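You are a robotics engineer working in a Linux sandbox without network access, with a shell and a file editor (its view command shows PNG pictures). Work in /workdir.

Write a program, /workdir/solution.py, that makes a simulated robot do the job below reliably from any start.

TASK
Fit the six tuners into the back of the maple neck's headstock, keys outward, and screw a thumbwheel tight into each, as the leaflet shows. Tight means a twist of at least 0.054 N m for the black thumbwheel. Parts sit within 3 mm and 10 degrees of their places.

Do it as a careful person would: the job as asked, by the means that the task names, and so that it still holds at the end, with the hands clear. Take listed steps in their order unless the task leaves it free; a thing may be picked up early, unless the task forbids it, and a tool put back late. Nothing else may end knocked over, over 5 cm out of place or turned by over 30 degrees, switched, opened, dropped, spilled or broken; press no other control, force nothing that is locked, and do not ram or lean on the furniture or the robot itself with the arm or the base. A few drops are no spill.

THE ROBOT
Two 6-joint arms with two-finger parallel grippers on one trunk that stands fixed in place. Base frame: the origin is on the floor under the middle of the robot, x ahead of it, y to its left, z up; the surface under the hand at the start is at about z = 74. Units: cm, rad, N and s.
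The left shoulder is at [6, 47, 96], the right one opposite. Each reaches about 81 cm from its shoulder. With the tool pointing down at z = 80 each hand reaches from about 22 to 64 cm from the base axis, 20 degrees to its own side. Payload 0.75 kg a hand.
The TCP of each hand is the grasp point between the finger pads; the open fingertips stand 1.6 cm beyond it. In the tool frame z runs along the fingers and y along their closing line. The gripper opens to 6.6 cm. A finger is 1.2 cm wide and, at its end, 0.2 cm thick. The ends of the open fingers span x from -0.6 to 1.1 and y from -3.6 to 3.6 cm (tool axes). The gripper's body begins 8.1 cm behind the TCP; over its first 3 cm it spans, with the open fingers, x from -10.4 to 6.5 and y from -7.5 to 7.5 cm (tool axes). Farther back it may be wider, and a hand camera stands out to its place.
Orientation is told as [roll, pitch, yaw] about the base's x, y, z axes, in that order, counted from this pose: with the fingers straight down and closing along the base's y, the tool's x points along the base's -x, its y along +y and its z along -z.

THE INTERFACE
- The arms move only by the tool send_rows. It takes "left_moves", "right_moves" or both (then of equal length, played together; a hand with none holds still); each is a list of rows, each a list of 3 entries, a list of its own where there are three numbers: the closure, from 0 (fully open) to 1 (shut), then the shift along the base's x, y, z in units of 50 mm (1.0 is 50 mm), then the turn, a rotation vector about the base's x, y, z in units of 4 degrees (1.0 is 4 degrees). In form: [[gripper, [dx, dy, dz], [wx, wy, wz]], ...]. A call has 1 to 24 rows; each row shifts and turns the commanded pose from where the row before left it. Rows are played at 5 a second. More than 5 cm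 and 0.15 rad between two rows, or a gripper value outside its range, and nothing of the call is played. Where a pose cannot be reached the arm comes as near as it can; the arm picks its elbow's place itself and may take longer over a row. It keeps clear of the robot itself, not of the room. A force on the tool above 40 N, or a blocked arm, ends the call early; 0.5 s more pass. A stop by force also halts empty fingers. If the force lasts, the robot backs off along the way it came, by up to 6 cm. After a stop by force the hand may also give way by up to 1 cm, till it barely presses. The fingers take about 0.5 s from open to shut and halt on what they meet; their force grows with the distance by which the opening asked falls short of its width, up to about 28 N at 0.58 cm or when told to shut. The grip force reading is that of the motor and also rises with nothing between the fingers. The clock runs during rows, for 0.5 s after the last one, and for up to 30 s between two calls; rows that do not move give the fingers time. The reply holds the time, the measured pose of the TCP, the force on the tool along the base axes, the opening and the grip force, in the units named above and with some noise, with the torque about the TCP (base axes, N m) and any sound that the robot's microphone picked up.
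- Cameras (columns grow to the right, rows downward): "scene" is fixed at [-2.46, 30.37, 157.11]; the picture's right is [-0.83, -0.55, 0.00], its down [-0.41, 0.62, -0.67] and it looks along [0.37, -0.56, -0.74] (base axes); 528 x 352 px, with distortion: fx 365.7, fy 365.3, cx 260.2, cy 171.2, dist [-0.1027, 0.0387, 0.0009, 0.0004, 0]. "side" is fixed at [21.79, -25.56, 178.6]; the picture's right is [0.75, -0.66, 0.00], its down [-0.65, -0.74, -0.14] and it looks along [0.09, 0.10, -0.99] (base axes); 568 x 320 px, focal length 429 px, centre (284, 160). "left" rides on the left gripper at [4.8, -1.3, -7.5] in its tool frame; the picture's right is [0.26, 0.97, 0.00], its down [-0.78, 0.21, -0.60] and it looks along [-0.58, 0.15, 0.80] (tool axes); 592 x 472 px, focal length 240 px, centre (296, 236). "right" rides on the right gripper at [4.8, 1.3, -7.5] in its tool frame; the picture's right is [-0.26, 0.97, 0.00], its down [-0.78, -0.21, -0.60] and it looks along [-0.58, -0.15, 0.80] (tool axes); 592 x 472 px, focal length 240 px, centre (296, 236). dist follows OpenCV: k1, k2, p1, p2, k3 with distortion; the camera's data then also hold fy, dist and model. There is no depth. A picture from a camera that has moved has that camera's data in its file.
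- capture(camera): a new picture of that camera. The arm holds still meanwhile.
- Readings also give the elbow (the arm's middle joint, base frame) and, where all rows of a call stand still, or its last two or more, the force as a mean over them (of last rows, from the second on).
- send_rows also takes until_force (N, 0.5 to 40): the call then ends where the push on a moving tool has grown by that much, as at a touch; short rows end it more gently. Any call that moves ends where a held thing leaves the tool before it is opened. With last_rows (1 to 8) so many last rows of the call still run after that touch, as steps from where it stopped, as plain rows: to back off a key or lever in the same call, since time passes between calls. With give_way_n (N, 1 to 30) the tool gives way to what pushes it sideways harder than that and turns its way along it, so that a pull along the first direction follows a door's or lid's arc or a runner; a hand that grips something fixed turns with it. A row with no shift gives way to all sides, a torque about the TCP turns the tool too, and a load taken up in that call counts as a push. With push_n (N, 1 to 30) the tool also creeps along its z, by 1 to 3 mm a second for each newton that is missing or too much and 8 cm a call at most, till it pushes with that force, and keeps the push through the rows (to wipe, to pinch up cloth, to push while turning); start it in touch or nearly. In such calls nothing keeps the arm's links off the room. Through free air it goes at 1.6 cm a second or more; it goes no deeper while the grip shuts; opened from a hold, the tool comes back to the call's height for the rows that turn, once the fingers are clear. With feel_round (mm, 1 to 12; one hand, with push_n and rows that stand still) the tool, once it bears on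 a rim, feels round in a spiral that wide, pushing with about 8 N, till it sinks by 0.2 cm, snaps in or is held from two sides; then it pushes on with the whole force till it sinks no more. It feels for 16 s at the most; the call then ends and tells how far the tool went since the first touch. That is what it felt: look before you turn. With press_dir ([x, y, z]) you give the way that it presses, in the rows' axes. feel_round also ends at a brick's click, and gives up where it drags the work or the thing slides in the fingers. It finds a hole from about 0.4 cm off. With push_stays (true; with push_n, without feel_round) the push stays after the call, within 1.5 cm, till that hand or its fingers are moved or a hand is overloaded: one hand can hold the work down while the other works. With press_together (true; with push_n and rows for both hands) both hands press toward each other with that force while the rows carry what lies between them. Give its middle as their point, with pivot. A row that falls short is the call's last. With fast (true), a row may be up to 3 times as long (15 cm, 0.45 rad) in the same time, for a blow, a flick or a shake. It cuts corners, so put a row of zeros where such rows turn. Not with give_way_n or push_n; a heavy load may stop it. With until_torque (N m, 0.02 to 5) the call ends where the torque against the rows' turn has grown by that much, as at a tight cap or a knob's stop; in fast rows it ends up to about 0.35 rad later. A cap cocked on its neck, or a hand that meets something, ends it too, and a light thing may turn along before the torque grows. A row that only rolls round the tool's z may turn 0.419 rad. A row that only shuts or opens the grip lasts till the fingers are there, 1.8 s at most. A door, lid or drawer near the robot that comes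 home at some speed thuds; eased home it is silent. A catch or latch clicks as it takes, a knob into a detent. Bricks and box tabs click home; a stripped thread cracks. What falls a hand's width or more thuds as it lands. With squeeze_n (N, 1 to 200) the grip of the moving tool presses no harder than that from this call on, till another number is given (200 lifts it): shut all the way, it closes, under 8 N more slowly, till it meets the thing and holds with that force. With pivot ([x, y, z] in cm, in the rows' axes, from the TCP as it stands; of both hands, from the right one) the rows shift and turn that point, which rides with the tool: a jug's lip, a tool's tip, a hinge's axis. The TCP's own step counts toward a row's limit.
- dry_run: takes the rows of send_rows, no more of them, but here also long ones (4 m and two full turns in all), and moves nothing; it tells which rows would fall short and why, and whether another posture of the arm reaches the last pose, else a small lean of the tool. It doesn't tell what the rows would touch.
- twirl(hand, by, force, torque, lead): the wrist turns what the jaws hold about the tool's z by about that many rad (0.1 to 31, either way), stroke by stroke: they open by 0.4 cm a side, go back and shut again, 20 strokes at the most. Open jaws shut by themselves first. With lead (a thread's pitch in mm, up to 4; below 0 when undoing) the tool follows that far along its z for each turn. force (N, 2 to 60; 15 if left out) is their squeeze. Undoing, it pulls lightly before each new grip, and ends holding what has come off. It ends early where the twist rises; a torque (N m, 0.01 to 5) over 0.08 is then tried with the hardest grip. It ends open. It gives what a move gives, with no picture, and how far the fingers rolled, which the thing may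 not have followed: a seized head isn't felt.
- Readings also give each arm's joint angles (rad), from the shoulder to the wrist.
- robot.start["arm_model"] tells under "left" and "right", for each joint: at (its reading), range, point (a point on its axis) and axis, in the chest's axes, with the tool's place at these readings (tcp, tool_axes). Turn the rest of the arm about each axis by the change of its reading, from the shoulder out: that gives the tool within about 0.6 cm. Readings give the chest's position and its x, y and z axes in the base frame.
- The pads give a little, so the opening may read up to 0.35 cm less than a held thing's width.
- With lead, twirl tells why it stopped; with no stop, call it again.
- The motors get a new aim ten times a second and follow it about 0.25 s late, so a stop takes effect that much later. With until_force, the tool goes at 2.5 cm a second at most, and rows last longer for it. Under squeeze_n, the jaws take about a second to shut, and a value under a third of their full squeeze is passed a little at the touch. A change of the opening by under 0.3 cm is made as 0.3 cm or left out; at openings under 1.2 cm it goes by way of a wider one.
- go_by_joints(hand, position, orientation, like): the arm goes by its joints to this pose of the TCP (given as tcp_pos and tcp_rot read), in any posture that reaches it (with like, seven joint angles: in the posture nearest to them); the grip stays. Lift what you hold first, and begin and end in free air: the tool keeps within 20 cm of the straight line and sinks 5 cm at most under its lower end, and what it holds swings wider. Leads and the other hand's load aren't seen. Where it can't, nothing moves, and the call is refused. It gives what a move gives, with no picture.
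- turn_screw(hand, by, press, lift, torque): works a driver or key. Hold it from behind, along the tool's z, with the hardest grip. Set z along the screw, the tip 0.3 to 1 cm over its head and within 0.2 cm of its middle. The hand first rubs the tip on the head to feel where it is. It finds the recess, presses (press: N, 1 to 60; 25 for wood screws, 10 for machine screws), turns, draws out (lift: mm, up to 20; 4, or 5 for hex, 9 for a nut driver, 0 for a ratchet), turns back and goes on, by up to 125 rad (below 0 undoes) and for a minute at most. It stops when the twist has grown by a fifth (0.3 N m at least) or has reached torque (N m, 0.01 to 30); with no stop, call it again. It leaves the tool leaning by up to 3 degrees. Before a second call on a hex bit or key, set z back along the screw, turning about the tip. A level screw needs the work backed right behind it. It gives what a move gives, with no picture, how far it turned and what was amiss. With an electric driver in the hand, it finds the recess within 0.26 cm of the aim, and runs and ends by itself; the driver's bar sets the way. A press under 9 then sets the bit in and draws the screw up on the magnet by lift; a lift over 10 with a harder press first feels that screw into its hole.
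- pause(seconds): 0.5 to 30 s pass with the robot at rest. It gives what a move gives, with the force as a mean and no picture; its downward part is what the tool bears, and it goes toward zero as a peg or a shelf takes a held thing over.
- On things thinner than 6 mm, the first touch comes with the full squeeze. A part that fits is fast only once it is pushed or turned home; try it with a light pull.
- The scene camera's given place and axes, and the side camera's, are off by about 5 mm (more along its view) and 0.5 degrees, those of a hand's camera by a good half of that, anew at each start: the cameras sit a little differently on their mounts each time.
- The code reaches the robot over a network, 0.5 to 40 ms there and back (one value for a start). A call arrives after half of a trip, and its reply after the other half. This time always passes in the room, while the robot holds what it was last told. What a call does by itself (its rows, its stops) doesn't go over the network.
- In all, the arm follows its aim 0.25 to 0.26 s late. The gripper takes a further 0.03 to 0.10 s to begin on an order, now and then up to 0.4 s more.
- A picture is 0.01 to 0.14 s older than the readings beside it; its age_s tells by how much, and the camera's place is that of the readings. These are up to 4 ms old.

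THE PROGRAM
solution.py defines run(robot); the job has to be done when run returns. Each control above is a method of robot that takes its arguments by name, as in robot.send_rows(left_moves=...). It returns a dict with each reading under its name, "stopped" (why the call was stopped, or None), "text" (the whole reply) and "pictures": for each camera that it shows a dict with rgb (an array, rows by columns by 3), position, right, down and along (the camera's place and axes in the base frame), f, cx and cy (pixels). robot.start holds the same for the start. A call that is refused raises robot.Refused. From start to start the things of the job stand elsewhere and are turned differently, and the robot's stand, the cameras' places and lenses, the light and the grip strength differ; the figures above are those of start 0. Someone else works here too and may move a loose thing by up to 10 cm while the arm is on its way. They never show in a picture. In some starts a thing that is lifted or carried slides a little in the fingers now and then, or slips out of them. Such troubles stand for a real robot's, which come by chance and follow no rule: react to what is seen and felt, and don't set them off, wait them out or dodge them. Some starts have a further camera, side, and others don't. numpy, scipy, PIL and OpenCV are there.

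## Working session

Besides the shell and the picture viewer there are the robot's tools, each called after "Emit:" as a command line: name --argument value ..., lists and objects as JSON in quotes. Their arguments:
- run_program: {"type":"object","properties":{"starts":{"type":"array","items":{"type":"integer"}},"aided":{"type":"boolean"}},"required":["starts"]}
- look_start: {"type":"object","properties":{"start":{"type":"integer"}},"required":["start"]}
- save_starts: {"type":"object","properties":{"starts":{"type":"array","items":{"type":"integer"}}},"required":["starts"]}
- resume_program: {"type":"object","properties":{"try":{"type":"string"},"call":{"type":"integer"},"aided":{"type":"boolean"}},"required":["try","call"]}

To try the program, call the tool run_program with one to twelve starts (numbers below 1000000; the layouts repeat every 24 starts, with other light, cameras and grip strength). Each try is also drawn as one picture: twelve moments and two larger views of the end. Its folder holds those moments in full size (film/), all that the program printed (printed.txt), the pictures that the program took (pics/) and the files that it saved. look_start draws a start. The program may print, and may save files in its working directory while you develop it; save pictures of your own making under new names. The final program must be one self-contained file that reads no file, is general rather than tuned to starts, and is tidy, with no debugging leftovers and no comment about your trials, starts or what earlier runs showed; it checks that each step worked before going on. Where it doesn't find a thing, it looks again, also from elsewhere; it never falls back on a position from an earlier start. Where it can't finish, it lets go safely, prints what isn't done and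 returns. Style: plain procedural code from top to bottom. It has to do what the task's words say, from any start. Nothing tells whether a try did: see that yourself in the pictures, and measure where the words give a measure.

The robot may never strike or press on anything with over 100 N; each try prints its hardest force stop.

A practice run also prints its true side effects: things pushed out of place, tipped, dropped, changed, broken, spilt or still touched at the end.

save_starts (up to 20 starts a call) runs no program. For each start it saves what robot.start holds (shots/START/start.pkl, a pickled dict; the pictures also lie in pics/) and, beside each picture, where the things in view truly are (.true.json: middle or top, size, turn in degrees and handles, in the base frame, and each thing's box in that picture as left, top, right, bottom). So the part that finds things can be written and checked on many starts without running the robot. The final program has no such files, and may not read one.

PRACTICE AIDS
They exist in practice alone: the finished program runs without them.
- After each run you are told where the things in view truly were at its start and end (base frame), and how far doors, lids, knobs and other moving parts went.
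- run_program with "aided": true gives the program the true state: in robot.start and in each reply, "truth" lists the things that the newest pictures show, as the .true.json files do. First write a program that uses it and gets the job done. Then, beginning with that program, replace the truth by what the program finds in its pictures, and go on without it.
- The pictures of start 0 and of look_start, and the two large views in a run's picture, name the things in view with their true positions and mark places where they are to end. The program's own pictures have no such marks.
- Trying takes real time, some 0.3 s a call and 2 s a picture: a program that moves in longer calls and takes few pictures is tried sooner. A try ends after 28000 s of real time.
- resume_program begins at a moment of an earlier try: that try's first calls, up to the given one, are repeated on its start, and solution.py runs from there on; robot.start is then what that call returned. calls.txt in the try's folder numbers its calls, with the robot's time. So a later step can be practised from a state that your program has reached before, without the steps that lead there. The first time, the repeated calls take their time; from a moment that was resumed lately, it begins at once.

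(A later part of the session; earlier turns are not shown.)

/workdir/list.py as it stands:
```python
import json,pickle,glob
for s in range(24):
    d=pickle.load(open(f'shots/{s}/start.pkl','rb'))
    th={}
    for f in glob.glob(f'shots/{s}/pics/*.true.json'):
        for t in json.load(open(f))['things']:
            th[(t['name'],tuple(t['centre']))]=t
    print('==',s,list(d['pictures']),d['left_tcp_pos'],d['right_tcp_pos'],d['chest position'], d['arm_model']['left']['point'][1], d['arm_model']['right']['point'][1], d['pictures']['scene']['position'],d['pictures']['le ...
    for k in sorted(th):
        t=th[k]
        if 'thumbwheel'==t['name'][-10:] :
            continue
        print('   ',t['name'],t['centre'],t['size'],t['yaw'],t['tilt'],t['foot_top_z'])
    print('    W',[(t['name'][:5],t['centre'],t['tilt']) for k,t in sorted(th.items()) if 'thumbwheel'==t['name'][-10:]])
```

```bash
cd /workdir; python3 list.py | tail -n +171
```

```text
    bass side tuner [33.1, -5.5, 76.6] [2.8, 4.8, 4.0] -90.0 0 [74.6, 78.6]
    bass side tuner [42.3, 7.7, 75.3] [2.8, 4.8, 4.0] 169.0 90 [73.5, 77.0]
    maple guitar neck [54.3, -29.2, 77.6] [64.5, 8.4, 2.7] -90.0 0 [76.3, 78.9]
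    red tape gun [45.7, 19.4, 76.9] [30.7, 12.5, 5.8] 2.0 0 [74.0, 79.8]
    thumbwheel block [38.3, -27.0, 74.8] [13.2, 8.0, 1.6] -90.0 0 [74.0, 75.6]
    treble side tuner [31.3, -16.7, 75.3] [2.8, 4.8, 4.0] -105.0 90 [73.5, 77.0]
    treble side tuner [40.5, -5.5, 76.6] [2.8, 4.8, 4.0] -90.0 0 [74.6, 78.6]
    treble side tuner [42.3, 0.4, 75.3] [2.8, 4.8, 4.0] 52.0 90 [73.5, 77.0]
    tuner block [36.8, -5.8, 75.6] [16.5, 8.0, 3.2] -90.0 0 [74.0, 77.2]
    W [('black', [29.1, -22.5, 74.8], 0), ('black', [37.0, -40.3, 74.8], 0), ('black', [40.0, -20.1, 75.6], 3), ('black', [43.1, -40.3, 74.8], 0), ('black', [45.3, -15.8, 74.8], 0), ('black', [47.0, -35.1, 74.8], 0)]
== 15 ['scene', 'right', 'left', 'side'] [28.84, 3.26, 104.7] [42.7, -32.28, 102.62] [0.01, 0.01, 96.0] [6.0, 47.0, 0.0] [6.0, -47.0, 0.0] [ 31.04  46.17 148.35] 240.2 (472, 592, 3)
    bass side tuner [34.8, 0.0, 76.6] [2.8, 4.8, 4.0] -88.0 0 [74.6, 78.6]
    bass side tuner [35.0, -5.5, 76.6] [2.8, 4.8, 4.0] -88.0 0 [74.6, 78.6]
    bass side tuner [35.2, -11.0, 76.6] [2.8, 4.8, 4.0] -88.0 0 [74.6, 78.6]
    maple guitar neck [54.3, -29.2, 77.6] [64.5, 8.4, 2.7] -90.0 0 [76.3, 78.9]
    red tape gun [45.7, 19.4, 76.9] [30.7, 12.5, 5.8] 2.0 0 [74.0, 79.8]
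    thumbwheel block [39.1, -28.2, 74.8] [13.2, 8.0, 1.6] -111.0 0 [74.0, 75.6]
    treble side tuner [37.8, 4.6, 75.3] [2.8, 4.8, 4.0] 176.0 90 [73.5, 77.0]
    treble side tuner [42.3, -5.2, 76.6] [2.8, 4.8, 4.0] -88.0 0 [74.6, 78.6]
    treble side tuner [42.5, -10.7, 76.6] [2.8, 4.8, 4.0] -88.0 0 [74.6, 78.6]
    tuner block [38.7, -5.6, 75.6] [16.5, 8.0, 3.2] -88.0 0 [74.0, 77.2]
    W [('black', [28.5, -15.2, 74.8], 0), ('black', [29.4, -5.9, 74.8], 0), ('black', [30.0, -19.6, 74.8], 0), ('black', [33.2, -38.8, 74.8], 0), ('black', [40.2, -40.1, 74.8], 0), ('black', [43.0, -21.3, 74.9], 90)]
== 16 ['scene', 'right', 'left', 'side'] [35.34, 1.48, 97.75] [36.05, -41.12, 109.49] [-0.01, 0.02, 96.0] [6.0, 47.0, 0.0] [6.0, -47.0, 0.0] [  6.77  25.26 159.05] 240.2 (472, 592, 3)
    bass side tuner [34.7, 0.3, 76.6] [2.8, 4.8, 4.0] -69.0 0 [74.6, 78.6]
    bass side tuner [36.7, -4.8, 76.6] [2.8, 4.8, 4.0] -69.0 0 [74.6, 78.6]
    bass side tuner [38.7, -9.9, 76.6] [2.8, 4.8, 4.0] -69.0 0 [74.6, 78.6]
    maple guitar neck [54.3, -29.2, 77.6] [64.5, 8.4, 2.7] -90.0 0 [76.3, 78.9]
    red tape gun [45.7, 19.4, 76.9] [30.7, 12.5, 5.8] 2.0 0 [74.0, 79.8]
    thumbwheel block [38.3, -27.0, 74.8] [13.2, 8.0, 1.6] -90.0 0 [74.0, 75.6]
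    treble side tuner [41.6, 3.0, 76.6] [2.8, 4.8, 4.0] -69.0 0 [74.6, 78.6]
    treble side tuner [43.6, -2.1, 76.6] [2.8, 4.8, 4.0] -69.0 0 [74.6, 78.6]
    treble side tuner [45.5, -7.2, 76.6] [2.8, 4.8, 4.0] -69.0 0 [74.6, 78.6]
    tuner block [40.2, -3.6, 75.6] [16.5, 8.0, 3.2] -69.0 0 [74.0, 77.2]
    W [('black', [29.3, -26.8, 74.8], 0), ('black', [33.1, -17.1, 74.8], 0), ('black', [45.1, -23.3, 74.8], 0), ('black', [45.3, -45.4, 74.8], 0), ('black', [45.5, -34.7, 74.8], 0), ('black', [46.0, -27.2, 74.8], 0)]
== 17 ['scene', 'right', 'left', 'side'] [35.35, 1.65, 97.81] [38.26, -35.38, 105.78] [-0.01, -0.0, 95.99] [6.0, 47.0, 0.0] [6.0, -47.0, 0.0] [-19.05  51.87 171.72] 240.2 (472, 592, 3)
    bass side tuner [28.9, -12.1, 76.6] [2.8, 4.8, 4.0] -103.0 0 [74.6, 78.6]
    bass side tuner [30.2, -6.7, 76.6] [2.8, 4.8, 4.0] -103.0 0 [74.6, 78.6]
    bass side tuner [32.4, 4.9, 75.3] [2.8, 4.8, 4.0] -81.0 90 [73.5, 77.0]
    maple guitar neck [54.3, -29.2, 77.6] [64.5, 8.4, 2.7] -90.0 0 [76.3, 78.9]
    red tape gun [45.7, 19.4, 76.9] [30.7, 12.5, 5.8] 2.0 0 [74.0, 79.8]
    thumbwheel block [38.3, -27.0, 74.8] [13.2, 8.0, 1.6] -90.0 0 [74.0, 75.6]
    treble side tuner [36.1, -13.8, 76.6] [2.8, 4.8, 4.0] -103.0 0 [74.6, 78.6]
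    treble side tuner [37.4, -8.5, 76.6] [2.8, 4.8, 4.0] -103.0 0 [74.6, 78.6]
    treble side tuner [38.7, -3.1, 76.6] [2.8, 4.8, 4.0] -103.0 0 [74.6, 78.6]
    tuner block [33.8, -7.8, 75.6] [16.5, 8.0, 3.2] -103.0 0 [74.0, 77.2]
    W [('black', [29.0, -26.0, 74.8], 0), ('black', [33.6, -39.4, 74.8], 0), ('black', [38.4, -39.7, 74.8], 0), ('black', [42.7, -19.5, 74.8], 0), ('black', [45.0, -38.7, 74.8], 0), ('black', [46.2, -15.0, 74.8], 0)]
== 18 ['scene', 'right', 'left', 'side'] [28.94, -1.76, 101.28] [42.61, -39.09, 108.64] [0.01, 0.0, 96.02] [6.0, 47.0, 0.0] [6.0, -47.0, 0.0] [ 56.87  52.38 135.74] 240.2 (472, 592, 3)
    bass side tuner [33.1, -11.0, 76.6] [2.8, 4.8, 4.0] -90.0 0 [74.6, 78.6]
    bass side tuner [33.1, -5.5, 76.6] [2.8, 4.8, 4.0] -90.0 0 [74.6, 78.6]
    bass side tuner [37.8, 7.1, 75.3] [2.8, 4.8, 4.0] -118.0 90 [73.5, 77.0]
    maple guitar neck [54.3, -29.2, 77.6] [64.5, 8.4, 2.7] -90.0 0 [76.3, 78.9]
    red tape gun [45.7, 19.4, 76.9] [30.7, 12.5, 5.8] 2.0 0 [74.0, 79.8]
    thumbwheel block [38.3, -27.0, 74.8] [13.2, 8.0, 1.6] -90.0 0 [74.0, 75.6]
    treble side tuner [30.1, -17.5, 75.3] [2.8, 4.8, 4.0] 16.0 90 [73.5, 77.0]
    treble side tuner [40.5, -5.5, 76.6] [2.8, 4.8, 4.0] -90.0 0 [74.6, 78.6]
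    treble side tuner [40.5, 0.0, 76.6] [2.8, 4.8, 4.0] -90.0 0 [74.6, 78.6]
    tuner block [36.8, -5.7, 75.6] [16.5, 8.0, 3.2] -90.0 0 [74.0, 77.2]
    W [('black', [26.3, -35.5, 74.8], 0), ('black', [30.6, -25.0, 74.8], 0), ('black', [39.1, -40.2, 74.8], 0), ('black', [43.5, -15.8, 74.8], 0), ('black', [45.0, -27.4, 74.8], 0), ('black', [46.3, -20.7, 74.8], 0)]
== 19 ['scene', 'right', 'left', 'side'] [28.99, 0.92, 103.91] [38.44, -40.82, 106.57] [-0.0, 0.01, 96.01] [6.0, 47.0, 0.0] [6.0, -47.0, 0.0] [ 35.98  25.48 156.31] 240.2 (472, 592, 3)
    bass side tuner [35.2, -0.2, 76.6] [2.8, 4.8, 4.0] -88.0 0 [74.6, 78.6]
    bass side tuner [35.3, -5.7, 76.6] [2.8, 4.8, 4.0] -88.0 0 [74.6, 78.6]
    bass side tuner [35.5, -11.2, 76.6] [2.8, 4.8, 4.0] -88.0 0 [74.6, 78.6]
    maple guitar neck [54.3, -34.2, 77.6] [64.5, 8.4, 2.7] -90.0 0 [76.3, 78.9]
    red tape gun [45.7, 14.4, 76.9] [30.7, 12.5, 5.8] 2.0 0 [74.0, 79.8]
    thumbwheel block [38.3, -32.0, 74.8] [13.2, 8.0, 1.6] -90.0 0 [74.0, 75.6]
    treble side tuner [42.5, 0.0, 76.6] [2.8, 4.8, 4.0] -88.0 0 [74.6, 78.6]
    treble side tuner [42.7, -5.5, 76.6] [2.8, 4.8, 4.0] -88.0 0 [74.6, 78.6]
    treble side tuner [42.9, -11.0, 76.6] [2.8, 4.8, 4.0] -88.0 0 [74.6, 78.6]
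    tuner block [39.0, -5.8, 75.6] [16.5, 8.0, 3.2] -88.0 0 [74.0, 77.2]
    W [('black', [27.5, -38.0, 74.8], 0), ('black', [30.6, -29.2, 74.8], 0), ('black', [32.7, -49.2, 74.8], 0), ('black', [34.3, -19.4, 74.8], 0), ('black', [46.2, -32.8, 74.8], 0), ('black', [47.2, -26.2, 74.8], 0)]
== 20 ['scene', 'right', 'left', 'side'] [35.05, 5.0, 97.93] [39.98, -38.65, 103.61] [-0.0, 0.01, 95.99] [6.0, 47.0, 0.0] [6.0, -47.0, 0.0] [ -0.41  17.03 159.08] 240.2 (472, 592, 3)
    bass side tuner [33.1, -11.0, 76.6] [2.8, 4.8, 4.0] -90.0 0 [74.6, 78.6]
    bass side tuner [33.1, -5.5, 76.6] [2.8, 4.8, 4.0] -90.0 0 [74.6, 78.6]
    bass side tuner [38.7, 6.6, 75.3] [2.8, 4.8, 4.0] -81.0 90 [73.5, 77.0]
    maple guitar neck [54.3, -29.2, 77.6] [64.5, 8.4, 2.7] -90.0 0 [76.3, 78.9]
    red tape gun [45.7, 19.4, 76.9] [30.7, 12.5, 5.8] 2.0 0 [74.0, 79.8]
    thumbwheel block [38.3, -27.0, 74.8] [13.2, 8.0, 1.6] -90.0 0 [74.0, 75.6]
    treble side tuner [40.5, -11.0, 76.6] [2.8, 4.8, 4.0] -90.0 0 [74.6, 78.6]
    treble side tuner [40.5, -5.5, 76.6] [2.8, 4.8, 4.0] -90.0 0 [74.6, 78.6]
    treble side tuner [45.1, 1.9, 75.3] [2.8, 4.8, 4.0] -116.0 90 [73.5, 77.0]
    tuner block [36.8, -5.8, 75.6] [16.5, 8.0, 3.2] -90.0 0 [74.0, 77.2]
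    W [('black', [29.3, -20.1, 74.8], 0), ('black', [29.6, -15.7, 74.8], 0), ('black', [33.1, -37.9, 74.8], 0), ('black', [40.1, -39.8, 74.8], 0), ('black', [45.6, -19.8, 74.8], 0), ('black', [47.0, -41.7, 74.8], 0)]
== 21 ['scene', 'right', 'left', 'side'] [28.99, 1.05, 103.68] [32.97, -34.79, 109.28] [-0.01, 0.0, 96.02] [6.0, 47.0, 0.0] [6.0, -47.0, 0.0] [ 62.2   48.82 137.72] 240.2 (472, 592, 3)
    bass side tuner [27.0, 5.2, 75.3] [2.8, 4.8, 4.0] -42.0 90 [73.5, 77.0]
    bass side tuner [33.1, -11.0, 76.6] [2.8, 4.8, 4.0] -90.0 0 [74.6, 78.6]
    bass side tuner [33.1, -5.5, 76.6] [2.8, 4.8, 4.0] -90.0 0 [74.6, 78.6]
    maple guitar neck [54.3, -29.2, 77.6] [64.5, 8.4, 2.7] -90.0 0 [76.3, 78.9]
    red tape gun [45.7, 19.4, 76.9] [30.7, 12.5, 5.8] 2.0 0 [74.0, 79.8]
    thumbwheel block [36.2, -24.8, 74.8] [13.2, 8.0, 1.6] -90.0 0 [74.0, 75.6]
    treble side tuner [34.5, 6.7, 75.3] [2.8, 4.8, 4.0] -112.0 90 [73.5, 77.0]
    treble side tuner [40.5, -11.0, 76.6] [2.8, 4.8, 4.0] -90.0 0 [74.6, 78.6]
    treble side tuner [40.5, -5.5, 76.6] [2.8, 4.8, 4.0] -90.0 0 [74.6, 78.6]
    tuner block [36.8, -5.8, 75.6] [16.5, 8.0, 3.2] -90.0 0 [74.0, 77.2]
    W [('black', [28.4, -18.1, 74.8], 0), ('black', [29.6, -41.9, 74.8], 0), ('black', [31.9, -22.2, 75.5], 6), ('black', [43.8, -47.9, 74.8], 0), ('black', [45.5, -43.8, 74.8], 0), ('black', [45.5, -26.9, 74.8], 0)]
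== 22 ['scene', 'right', 'left', 'side'] [35.35, 2.13, 97.74] [35.99, -38.87, 105.9] [0.01, -0.01, 96.03] [6.0, 47.0, 0.0] [6.0, -47.0, 0.0] [ 68.02  26.14 154.31] 240.2 (472, 592, 3)
    bass side tuner [30.7, -5.7, 76.6] [2.8, 4.8, 4.0] -102.0 0 [74.6, 78.6]
    bass side tuner [31.9, -0.3, 76.6] [2.8, 4.8, 4.0] -102.0 0 [74.6, 78.6]
    bass side tuner [33.0, 5.1, 76.6] [2.8, 4.8, 4.0] -102.0 0 [74.6, 78.6]
    maple guitar neck [54.3, -29.2, 77.6] [64.5, 8.4, 2.7] -90.0 0 [76.3, 78.9]
    red tape gun [45.7, 19.4, 76.9] [30.7, 12.5, 5.8] 2.0 0 [74.0, 79.8]
    thumbwheel block [38.3, -27.0, 74.8] [13.2, 8.0, 1.6] -90.0 0 [74.0, 75.6]
    treble side tuner [37.9, -7.2, 76.6] [2.8, 4.8, 4.0] -102.0 0 [74.6, 78.6]
    treble side tuner [39.1, -1.9, 76.6] [2.8, 4.8, 4.0] -102.0 0 [74.6, 78.6]
    treble side tuner [40.2, 3.5, 76.6] [2.8, 4.8, 4.0] -102.0 0 [74.6, 78.6]
    tuner block [35.4, -1.3, 75.6] [16.5, 8.0, 3.2] -102.0 0 [74.0, 77.2]
    W [('black', [28.2, -22.7, 74.8], 0), ('black', [30.0, -31.0, 74.8], 0), ('black', [30.1, -35.0, 74.8], 0), ('black', [41.4, -48.1, 74.8], 0), ('black', [46.0, -36.9, 74.8], 0), ('black', [46.8, -46.7, 74.8], 0)]
== 23 ['scene', 'right', 'left', 'side'] [28.98, 1.15, 104.59] [40.93, -43.45, 105.28] [0.0, -0.01, 95.99] [6.0, 47.0, 0.0] [6.0, -47.0, 0.0] [-14.45  36.49 135.09] 240.2 (472, 592, 3)
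    bass side tuner [35.5, -11.2, 76.6] [2.8, 4.8, 4.0] -97.0 0 [74.6, 78.6]
    bass side tuner [36.2, -5.7, 76.6] [2.8, 4.8, 4.0] -97.0 0 [74.6, 78.6]
    bass side tuner [37.9, 7.8, 75.3] [2.8, 4.8, 4.0] -92.0 90 [73.5, 77.0]
    maple guitar neck [54.3, -29.2, 77.6] [64.5, 8.4, 2.7] -90.0 0 [76.3, 78.9]
    red tape gun [45.7, 19.4, 76.9] [30.7, 12.5, 5.8] 2.0 0 [74.0, 79.8]
    thumbwheel block [38.3, -27.0, 74.8] [13.2, 8.0, 1.6] -90.0 0 [74.0, 75.6]
    treble side tuner [42.8, -12.1, 76.6] [2.8, 4.8, 4.0] -97.0 0 [74.6, 78.6]
    treble side tuner [43.5, -6.6, 76.6] [2.8, 4.8, 4.0] -97.0 0 [74.6, 78.6]
    treble side tuner [44.1, -1.1, 76.6] [2.8, 4.8, 4.0] -97.0 0 [74.6, 78.6]
    tuner block [39.8, -6.3, 75.6] [16.5, 8.0, 3.2] -97.0 0 [74.0, 77.2]
    W [('black', [30.2, -25.2, 74.8], 0), ('black', [31.3, -18.4, 74.8], 0), ('black', [35.6, -42.4, 74.8], 0), ('black', [38.4, -37.5, 74.8], 0), ('black', [46.4, -29.2, 74.8], 0), ('black', [47.4, -34.2, 74.8], 0)]
```

```bash
cd /workdir; mkdir -p v; cat > mont.py <<'E'
import sys,cv2,numpy as np
# mont.py out cols scale files...
out,cols,sc=sys.argv[1],int(sys.argv[2]),float(sys.argv[3])
ims=[]
for f in sys.argv[4:]:
    crop=None
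    if ':' in f:
        f,c=f.split(':'); crop=[int(x) for x in c.split(',')]
    im=cv2.imread(f)
    if crop: im=im[crop[1]:crop[3],crop[0]:crop[2]]
    im=cv2.resize(im,None,fx=sc,fy=sc,interpolation=cv2.INTER_CUBIC if sc>1 else cv2.INTER_AREA)
    cv2.putText(im,'/'.join(f.split('/')[-3:]).replace('pics/','').replace('.png',''),(3,12),0,0.4,(0,255,255),1)
    ims.append(im)
h=max(i.shape[0] for i in ims);w=max(i.shape[1] for i in ims)
rows=(len(ims)+cols-1)//cols
M=np.zeros((rows*h,cols*w,3),np.uint8)
for k,i in enumerate(ims):
    M[k//cols*h:k//cols*h+i.shape[0],k%cols*w:k%cols*w+i.shape[1]]=i
cv2.imwrite(out,M)
E
python3 mont.py v/a.png 2 1.6 shots/0/pics/000_{left,right,scene,side}.png; python3 mont.py v/b.png 4 0.8 shots/{1,2,3,4,5,6,7,8,9,10,11,12}/pics/000_scene.png
```

```text
(no output)
```

View /workdir/v/a.png

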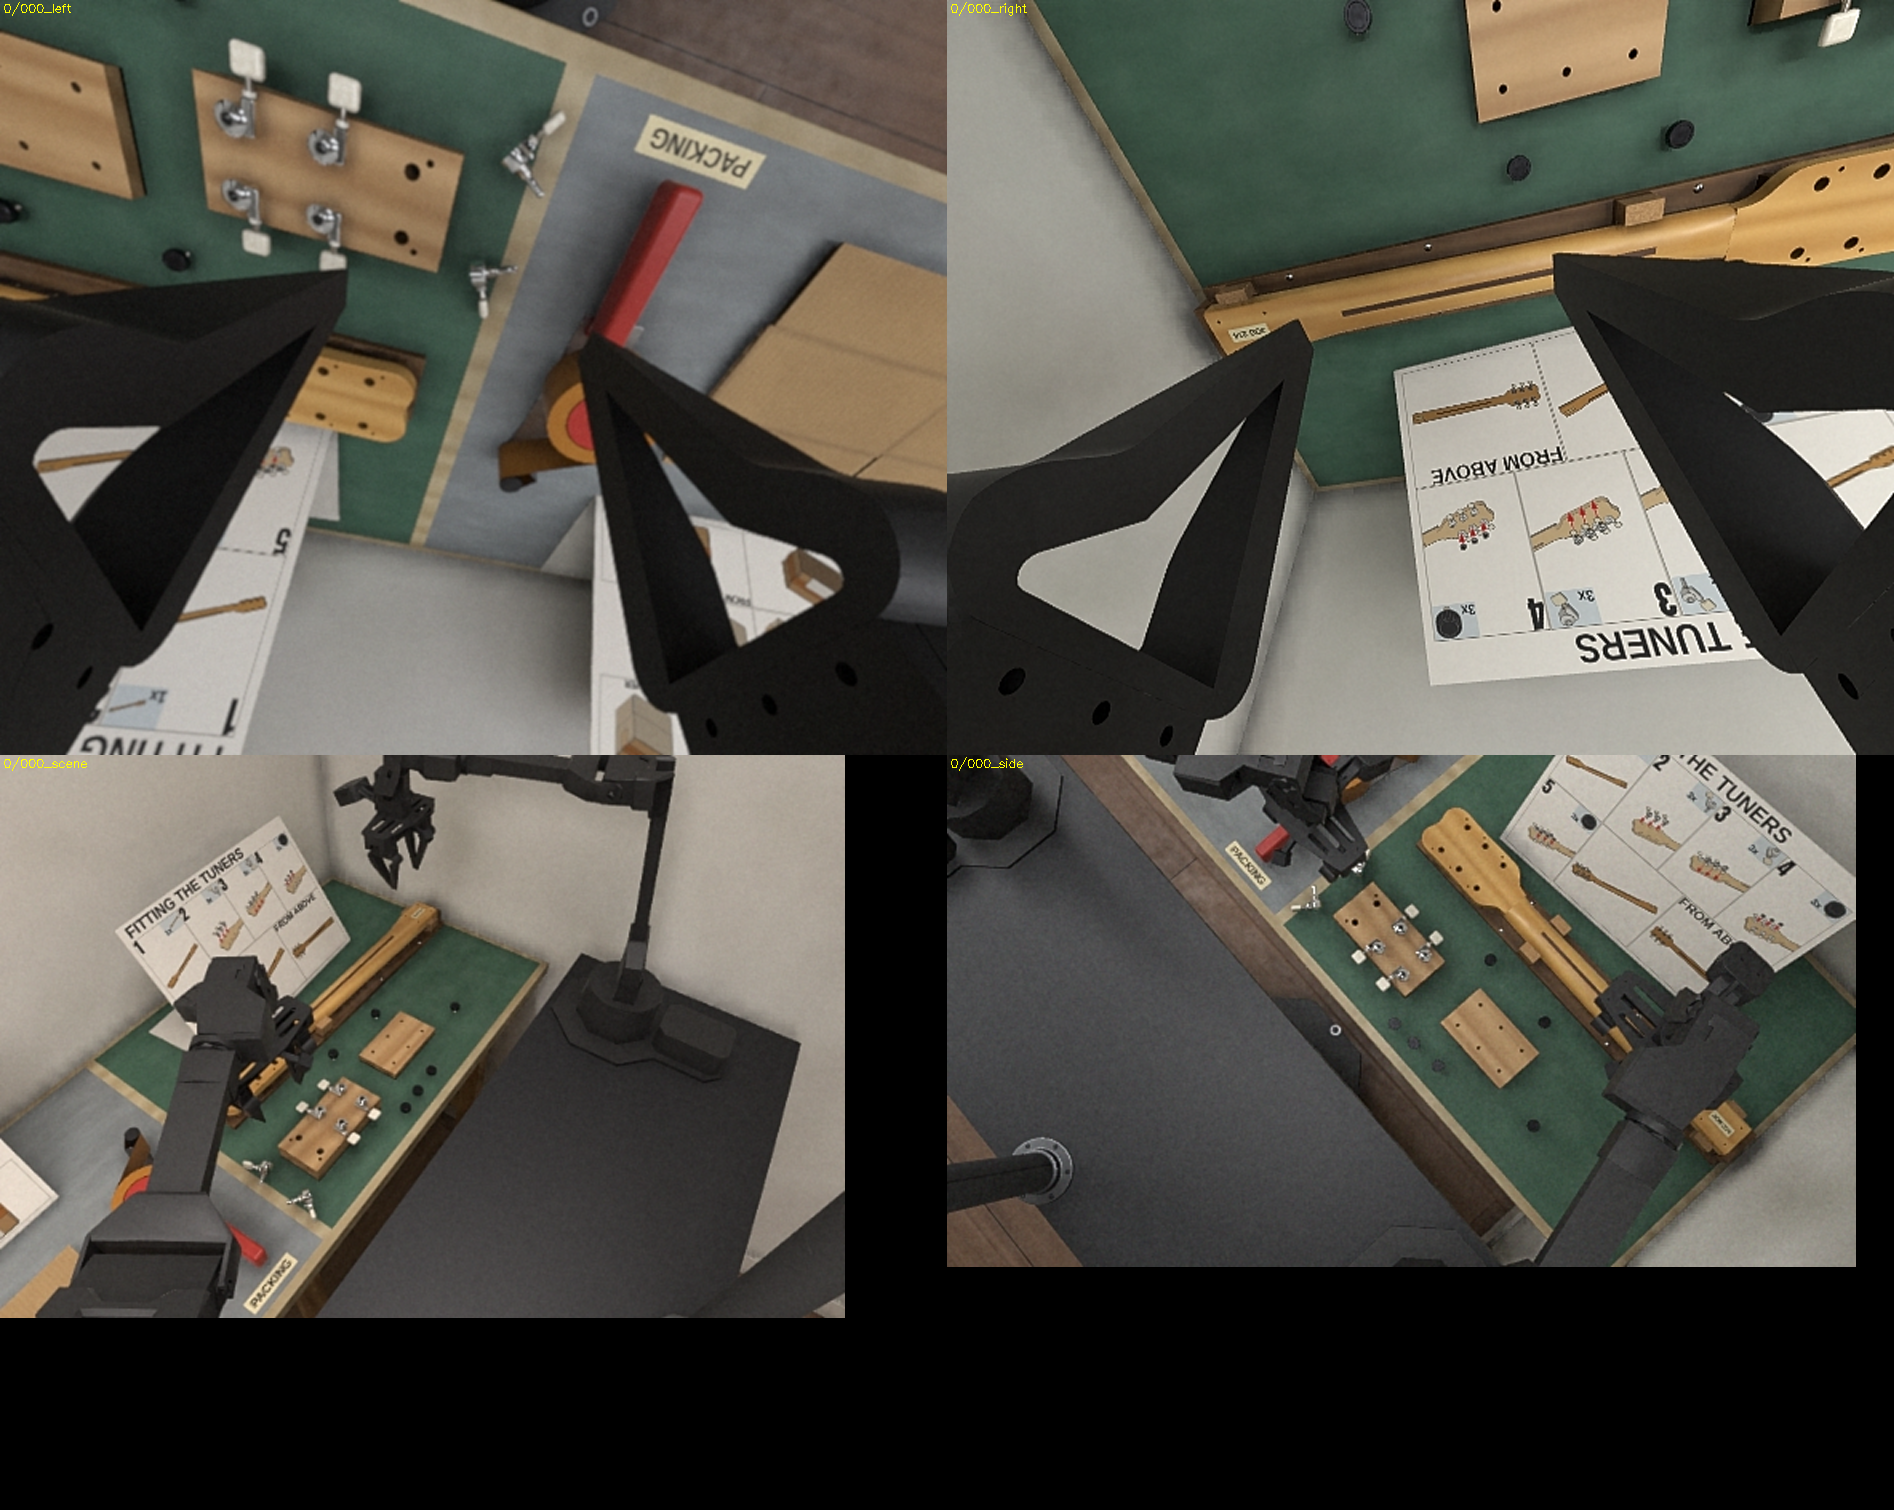

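View /workdir/v/b.png

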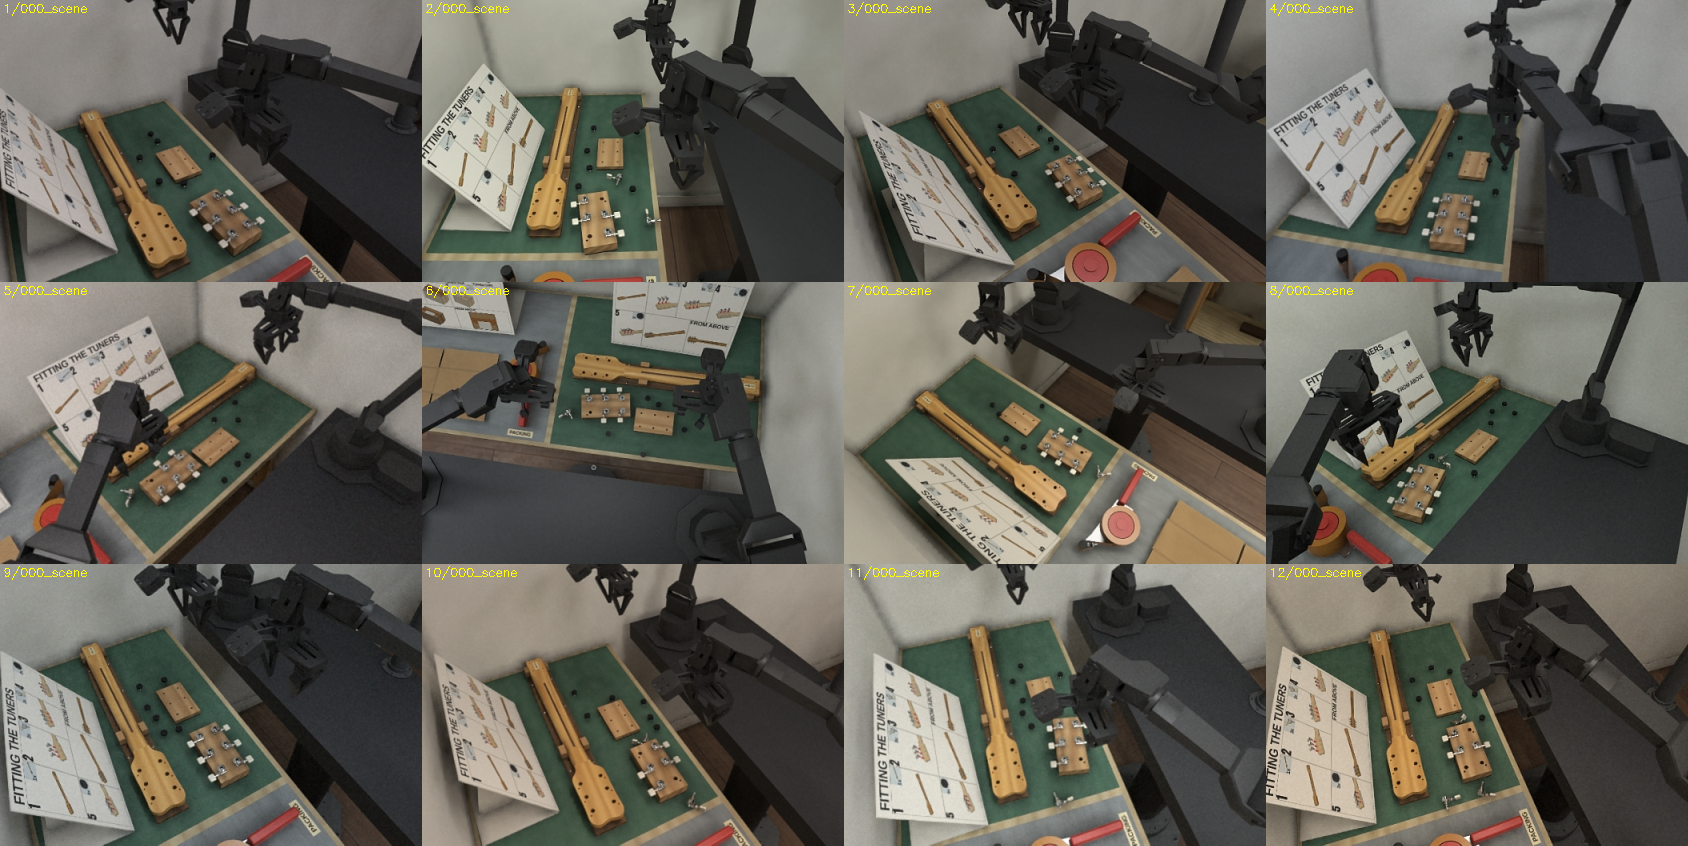

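```bash
cd /workdir; cat > lib0.py <<'E'
import numpy as np, cv2, pickle, json, time
from scipy.spatial.transform import Rotation as Rot
R0=np.diag([-1.,1.,-1.])
def rpy2R(r): return Rot.from_euler('xyz',r).as_matrix()@R0
def pose(rd,h): return np.array(rd[h+'_tcp_pos'],float), rpy2R(rd[h+'_tcp_rot'])
class Arm:
    def __init__(s,robot,h):
        s.r=robot;s.h=h;s.p,s.R=pose(robot.start,h);s.g=0.;s.rd=robot.start
    def rows(s,p,R,g=None,step=4.,rstep=0.14,n=None):
        d=np.array(p)-s.p; w=Rot.from_matrix(R@s.R.T).as_rotvec()
        if n is None: n=max(1,int(np.ceil(max(np.linalg.norm(d)/step,np.linalg.norm(w)/rstep))))
        g=s.g if g is None else g
        return [[g,list(d/n/5),list(w/n/np.radians(4))] for _ in range(n)]
    def go(s,p,R=None,g=None,hold=1,step=4.,rstep=.14,**kw):
        R=s.R if R is None else R
        rows=s.rows(p,R,g,step,rstep); g=rows[0][0]
        rows+= [[g,[0,0,0],[0,0,0]]]*hold
        while rows:
            s.rd=s.r.send_rows(**{s.h+'_moves':rows[:24]},**kw); rows=rows[24:]
        s.p=np.array(p,float);s.R=R;s.g=g
        return s.rd
def yawR(yaw,pitch=0,roll=0): return Rot.from_euler('xyz',np.radians([roll,pitch,yaw])).as_matrix()@R0
E
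cat > e1.py <<'E'
def run(robot):
    L=Arm(robot,'left');R=Arm(robot,'right')
    def rep(a,tag):
        p,Rm=pose(a.rd,a.h)
        print(tag,'cmd',a.p.round(2),'got',p,'dang',np.degrees(Rot.from_matrix(Rm@a.R.T).as_rotvec()).round(2),a.rd['stopped'],list(a.rd.get('pictures',{})))
    R.go([46,-30,102],yawR(0,-50));rep(R,'leaf'); print(R.rd['text'])
    c=robot.capture(camera='right'); print(c['text'], c.keys())
    R.go([52,-30,100],yawR(0,-10));rep(R,'leaf'); robot.capture(camera='right')
    R.go([55,-22,98],yawR(0,0));rep(R,'leaf'); robot.capture(camera='right')
    R.go([55,-34,98],yawR(0,0));rep(R,'leaf'); robot.capture(camera='right')
    R.go([35,-35,95],yawR(0,0));
    R.go([34.4,-41,80],yawR(0,0));rep(R,'w'); robot.capture(camera='right')
    R.go([32,-41,78],yawR(0,-25));rep(R,'w'); robot.capture(camera='right')
    R.go([35,-38,100],yawR(0,0));
    L.go([54,-5,88],yawR(0));rep(L,'head'); robot.capture(camera='left')
    L.go([54,-5,83],yawR(0));rep(L,'head'); robot.capture(camera='left')
    L.go([42,-5,86],yawR(0));
    L.go([40.5,-5.5,82],yawR(0));rep(L,'tun'); robot.capture(camera='left')
    L.go([34,-5.5,82],yawR(0));rep(L,'tun'); robot.capture(camera='left')
    L.go([34,-5.5,82],yawR(-60));rep(L,'tun'); robot.capture(camera='left')
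    L.go([32,7.7,82],yawR(0));
    L.go([32,7.7,79.5],yawR(0));rep(L,'tun'); robot.capture(camera='left')
    L.go([32,7.7,79.5],yawR(-60));rep(L,'tun'); robot.capture(camera='left')
    L.go([41.5,7.4,80],yawR(-60));rep(L,'tun'); robot.capture(camera='left')
    L.go([41.5,7.4,80],yawR(0));rep(L,'tun'); c=robot.capture(camera='left')
    print(c['truth'])
    L.go([35,7.4,98],yawR(0))
E
cat lib0.py e1.py > solution.py
```

```text
(no output)
```

Emit:
run_program --starts '[0]' --aided true

```text
start 0: the program ran to its end; ended at 34 s after 35 calls; force stops 0; side effects: none; picture: runs/003_start0/film.png
truly, at the start (base frame, cm): treble side tuner middle [31.5, 7.7, 75.3], turned -34.0 degrees; treble side tuner middle [40.5, -5.5, 76.6], turned -90.0 degrees; treble side tuner middle [40.5, -11.0, 76.6], turned -90.0 degrees; bass side tuner middle [41.5, 7.4, 75.3], turned -157.0 degrees; bass side tuner middle [33.1, -5.5, 76.6], turned -90.0 degrees; bass side tuner middle [33.1, -11.0, 76.6], turned -90.0 degrees; black thumbwheel middle [29.0, -15.8, 74.8], turned -2.0 degrees; black thumbwheel middle [46.5, -18.2, 74.8], turned -6.0 degrees; black thumbwheel middle [29.2, -19.9, 74.8], turned 170.0 degrees; black thumbwheel middle [29.7, -25.0, 74.8], turned -121.0 degrees; black thumbwheel middle [46.2, -30.8, 74.8], turned 15.0 degrees; black thumbwheel middle [34.4, -41.0, 74.8], turned 170.0 degrees; tuner block middle [36.8, -5.8, 75.6], turned -90.0 degrees; maple guitar neck middle [54.3, -29.2, 77.6], turned -90.0 degrees; red tape gun middle [45.7, 19.4, 76.9], turned 2.0 degrees; thumbwheel block middle [38.3, -27.0, 74.8], turned -90.0 degrees
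truly, at the end (base frame, cm): treble side tuner middle [31.5, 7.7, 75.3], turned -34.0 degrees; treble side tuner middle [40.5, -5.5, 76.6], turned -90.0 degrees; treble side tuner middle [40.5, -11.0, 76.6], turned -90.0 degrees; bass side tuner middle [41.5, 7.4, 75.3], turned -157.0 degrees; bass side tuner middle [33.1, -5.5, 76.6], turned -90.0 degrees; bass side tuner middle [33.1, -11.0, 76.6], turned -90.0 degrees; black thumbwheel middle [29.0, -15.8, 74.8], turned -2.0 degrees; black thumbwheel middle [46.5, -18.2, 74.8], turned -6.0 degrees; black thumbwheel middle [29.2, -19.9, 74.8], turned 170.0 degrees; black thumbwheel middle [29.7, -25.0, 74.8], turned -121.0 degrees; black thumbwheel middle [46.2, -30.8, 74.8], turned 15.0 degrees; black thumbwheel middle [34.4, -41.0, 74.8], turned 170.0 degrees; thumbwheel block middle [38.3, -27.0, 74.8], turned -90.0 degrees; maple guitar neck middle [54.3, -29.2, 77.6], turned -90.0 degrees; tuner block middle [36.8, -5.8, 75.6], turned -90.0 degrees; red tape gun middle [45.7, 19.4, 76.9], turned 2.0 degrees
truly, parts that move: brown carton right bottom flap turns from 90 (shut) to 0 (open) degrees: -0 at the start, -0 to -0 on the way, -0 at the end
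8] None []
tun cmd [41.5  7.4 80. ] got [28.86 14.24 87.03] dang [-0.4   0.69  0.01] None []
tun cmd [41.5  7.4 80. ] got [28.89 14.13 87.02] dang [ 0.23 -0.   -0.17] None []
[{'name': 'treble side tuner', 'centre': [31.5, 7.7, 75.3], 'size': [2.8, 4.8, 4.0], 'yaw': -34.0, 'tilt': 90, 'foot_top_z': [73.5, 77.0]}, {'name': 'treble side tuner', 'centre': [40.5, -5.5, 76.6], 'size': [2.8, 4.8, 4.0], 'yaw': -90.0, 'tilt': 0, 'foot_top_z': [74.6, 78.6]}, {'name': 'treble side tuner', 'centre': [40.5, -11.0, 76.6], 'size': [2.8, 4.8, 4.0], 'yaw': -90.0, 'tilt': 0, 'foot_top_z': [74.6, 78.6]}, {'name': 'bass side tuner', 'centre': [41.5, 7.4, 75.3], 'size': [2.8, 4.8, 4.0], 'yaw': -157.0, 'tilt': 90, 'foot_top_z': [73.5, 77.0]}, {'name': 'bass side tuner', 'centre': [33.1, -5.5, 76.6], 'size': [2.8, 4.8, 4.0], 'yaw': -90.0, 'tilt': 0, 'foot_top_z': [74.6, 78.6]}, {'name': 'bass side tuner', 'centre': [33.1, -11.0, 76.6], 'size': [2.8, 4.8, 4.0], 'yaw': -90.0, 'tilt': 0, 'foot_top_z': [74.6, 78.6]}, {'name': 'black thumbwheel', 'centre': [29.0, -15.8, 74.8], 'size': [1.9, 1.9, 1.6], 'yaw': -2.0, 'tilt': 0, 'foot_top_z': [74.0, 75.7]}, {'name': 'black thumbwheel', 'centre': [46.5, -18.2, 74.8], 'size': [1.9, 1.9, 1.6], 'yaw': -6.0, 'tilt': 0, 'foot_top_z': [74.0, 75.7]}, {'name': 'black thumbwheel', 'centre': [29.2, -19.9, 74.8], 'size': [1.9, 1.9, 1.6], 'yaw': 170.0, 'tilt': 0, 'foot_top_z': [74.0, 75.7]}, {'name': 'black thumbwheel', 'centre': [29.7, -25.0, 74.8], 'size': [1.9, 1.9, 1.6], 'yaw': -121.0, 'tilt': 0, 'foot_top_z': [74.0, 75.7]}, {'name': 'black thumbwheel', 'centre': [46.2, -30.8, 74.8], 'size': [1.9, 1.9, 1.6], 'yaw': 15.0, 'tilt': 0, 'foot_top_z': [74.0, 75.7]}, {'name': 'black thumbwheel', 'centre': [34.4, -41.0, 74.8], 'size': [1.9, 1.9, 1.6], 'yaw': 170.0, 'tilt':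 0, 'foot_top_z': [74.0, 75.7]}, {'name': 'red tape gun', 'centre': [45.7, 19.4, 76.9], 'size': [30.7, 12.5, 5.8], 'yaw': 2.0, 'tilt': 0, 'foot_top_z': [74.0, 79.8], 'handles': [[36.4, 17.3, 76.9]]}, {'name': 'tuner block', 'centre': [36.8, -5.8, 75.6], 'size': [16.5, 8.0, 3.2], 'yaw': -90.0, 'tilt': 0, 'foot_top_z': [74.0, 77.2]}, {'name': 'thumbwheel block', 'centre': [38.3, -27.0, 74.8], 'size': [13.2, 8.0, 1.6], 'yaw': -90.0, 'tilt': 0, 'foot_top_z': [74.0, 75.6]}, {'name': 'brown carton right bottom flap', 'centre': [34.8, 39.0, 74.4], 'handles': [[31.8, 41.4, 74.4]], 'moves': 'turns', 'axis': [0.0, 1.0, -0.03], 'pivot': [38.6, 39.0, 74.4], 'now': -0.0, 'shut_open': [90.0, 0.0]}]
```

```bash
cd /workdir; cut -c1-250 runs/003_start0/printed.txt; ls runs/003_start0 runs/003_start0/pics; head -c 1500 runs/003_start0/calls.txt
```

```text
leaf cmd [ 46. -30. 102.] got [ 46.12 -30.12 101.53] dang [-0.78  0.49 -0.23] None []
time: 2.2
left_tcp_pos: [35.11, 4.59, 97.85]
left_tcp_rot: [0.014, 0.007, -0.002]
left_contact_force: [0.7, -1.0, 0.3]
left_moment: [-0.02, -0.01, 0.0]
left_gripper_width: 6.61
left_grip_force: 0.0
left_joint angles: [0.97, 0.595, 0.0, 0.965, 0.0, 1.597, 0.967]
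left_elbow: [18.32, 29.1, 117.5]
right_tcp_pos: [46.12, -30.12, 101.53]
right_tcp_rot: [-0.021, -0.864, 0.012]
right_contact_force: [9.8, 5.8, 1.5]
right_moment: [-0.18, 0.18, -0.28]
right_gripper_width: 6.61
right_grip_force: 0.0
right_joint angles: [0.6, -0.106, 0.0, 2.087, -0.897, 0.595, 1.216]
right_elbow: [8.2, -45.48, 126.5]
right joints allow a turn about the tool's z of: [1.745, -4.189]
chest position: [-0.0, 0.01, 95.99]
chest axes: [[1.0, 0.0, 0.0], [0.0, 1.0, 0.0], [0.0, 0.0, 1.0]]
taken dict_keys(['stopped', 'text', 'taken', 'truth', 'pictures'])
leaf cmd [ 52. -30. 100.] got [ 51.62 -30.05  99.92] dang [-0.11 -0.54  0.09] None []
leaf cmd [ 55. -22.  98.] got [ 54.82 -22.21  97.93] dang [-0.12 -0.4  -0.17] None []
leaf cmd [ 55. -34.  98.] got [ 54.8  -33.95  96.47] dang [-0.4   1.38 -0.28] None []
w cmd [ 34.4 -41.   80. ] got [ 34.51 -41.09  80.63] dang [ 0.23 -0.92  0.12] None []
w cmd [ 32. -41.  78.] got [ 32.34 -41.35  78.5 ] dang [-0.2   5.69 -0.37] None []
head cmd [54. -5. 88.] got [41.5   1.36 95.59] dang [-1.09 -0.97 -0.01] None []
head cmd [54. -5. 83.] got [41.06  1.98 87.49] dang [ 2.41  1.78 -0.04] None []
tun cmd [40.5 -5.5 82. ] got [27.97  1.24 88.28] dang [ 0.69  0.23 -0.23] None []
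tun cmd [34.  -5.5 82. ] got [21.46  1.15 87.38] dang [ 1.89  0.4  -0.18] None []
tun cmd [34.  -5.5 82. ] got [21.33  1.27 87.3 ] dang [1.59 0.79 0.12] None []
tun cmd [32.   7.7 79.5] got [19.47 14.1  87.09] dang [-0.29 -0.51 -0.29] None []
tun cmd [32.   7.7 79.5] got [19.41 14.24 86.73] dang [-0.44  0.54  0.18] None []
tun cmd [41.5  7.4 80. ] got [28.86 14.24 87.03] dang [-0.4   0.69  0.01] None []
tun cmd [41.5  7.4 80. ] got [28.89 14.13 87.02] dang [ 0.23 -0.   -0.17] None []
[{'name': 'treble side tuner', 'centre': [31.5, 7.7, 75.3], 'size': [2.8, 4.8, 4.0], 'yaw': -34.0, 'tilt': 90, 'foot_top_z': [73.5, 77.0]}, {'name': 'treble side tuner', 'centre': [40.5, -5.5, 76.6], 'size': [2.8, 4.8, 4.0], 'yaw': -90.0, 'tilt': 0, 
runs/003_start0:
calls.txt
film
film.png
pics
printed.txt
solution.py

runs/003_start0/pics:
000_left.json
000_left.png
000_right.json
000_right.png
000_scene.json
000_scene.png
000_side.json
000_side.png
002_right.json
002_right.png
004_right.json
004_right.png
007_right.json
007_right.png
009_right.json
009_right.png
012_right.json
012_right.png
015_right.json
015_right.png
018_left.json
018_left.png
020_left.json
020_left.png
024_left.json
024_left.png
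026_left.json
026_left.png
028_left.json
028_left.png
032_left.json
032_left.png
034_left.json
034_left.png
036_left.json
036_left.png
039_left.json
039_left.png
1 2.2 s send_rows
2 2.2 s capture
3 4.0 s send_rows
4 4.0 s capture
5 5.3 s send_rows
6 5.3 s capture
7 6.6 s send_rows
8 6.6 s capture
9 8.6 s send_rows
10 10.3 s send_rows
11 10.3 s capture
12 11.9 s send_rows
13 11.9 s capture
14 14.2 s send_rows
15 15.7 s send_rows
16 15.7 s capture
17 16.8 s send_rows
18 16.8 s capture
19 18.4 s send_rows
20 19.5 s send_rows
21 19.5 s capture
22 20.6 s send_rows
23 20.6 s capture
24 22.9 s send_rows
25 22.9 s capture
26 25.3 s send_rows
27 26.2 s send_rows
28 26.2 s capture
29 28.5 s send_rows
30 28.5 s capture
31 29.8 s send_rows
32 29.8 s capture
33 32.2 s send_rows
34 32.2 s capture
35 33.9 s send_rows
```

```bash
cd /workdir; python3 mont.py v/a.png 3 1.1 runs/003_start0/pics/{002,004,007,009,012,015}_right.png
```

```text
(no output)
```

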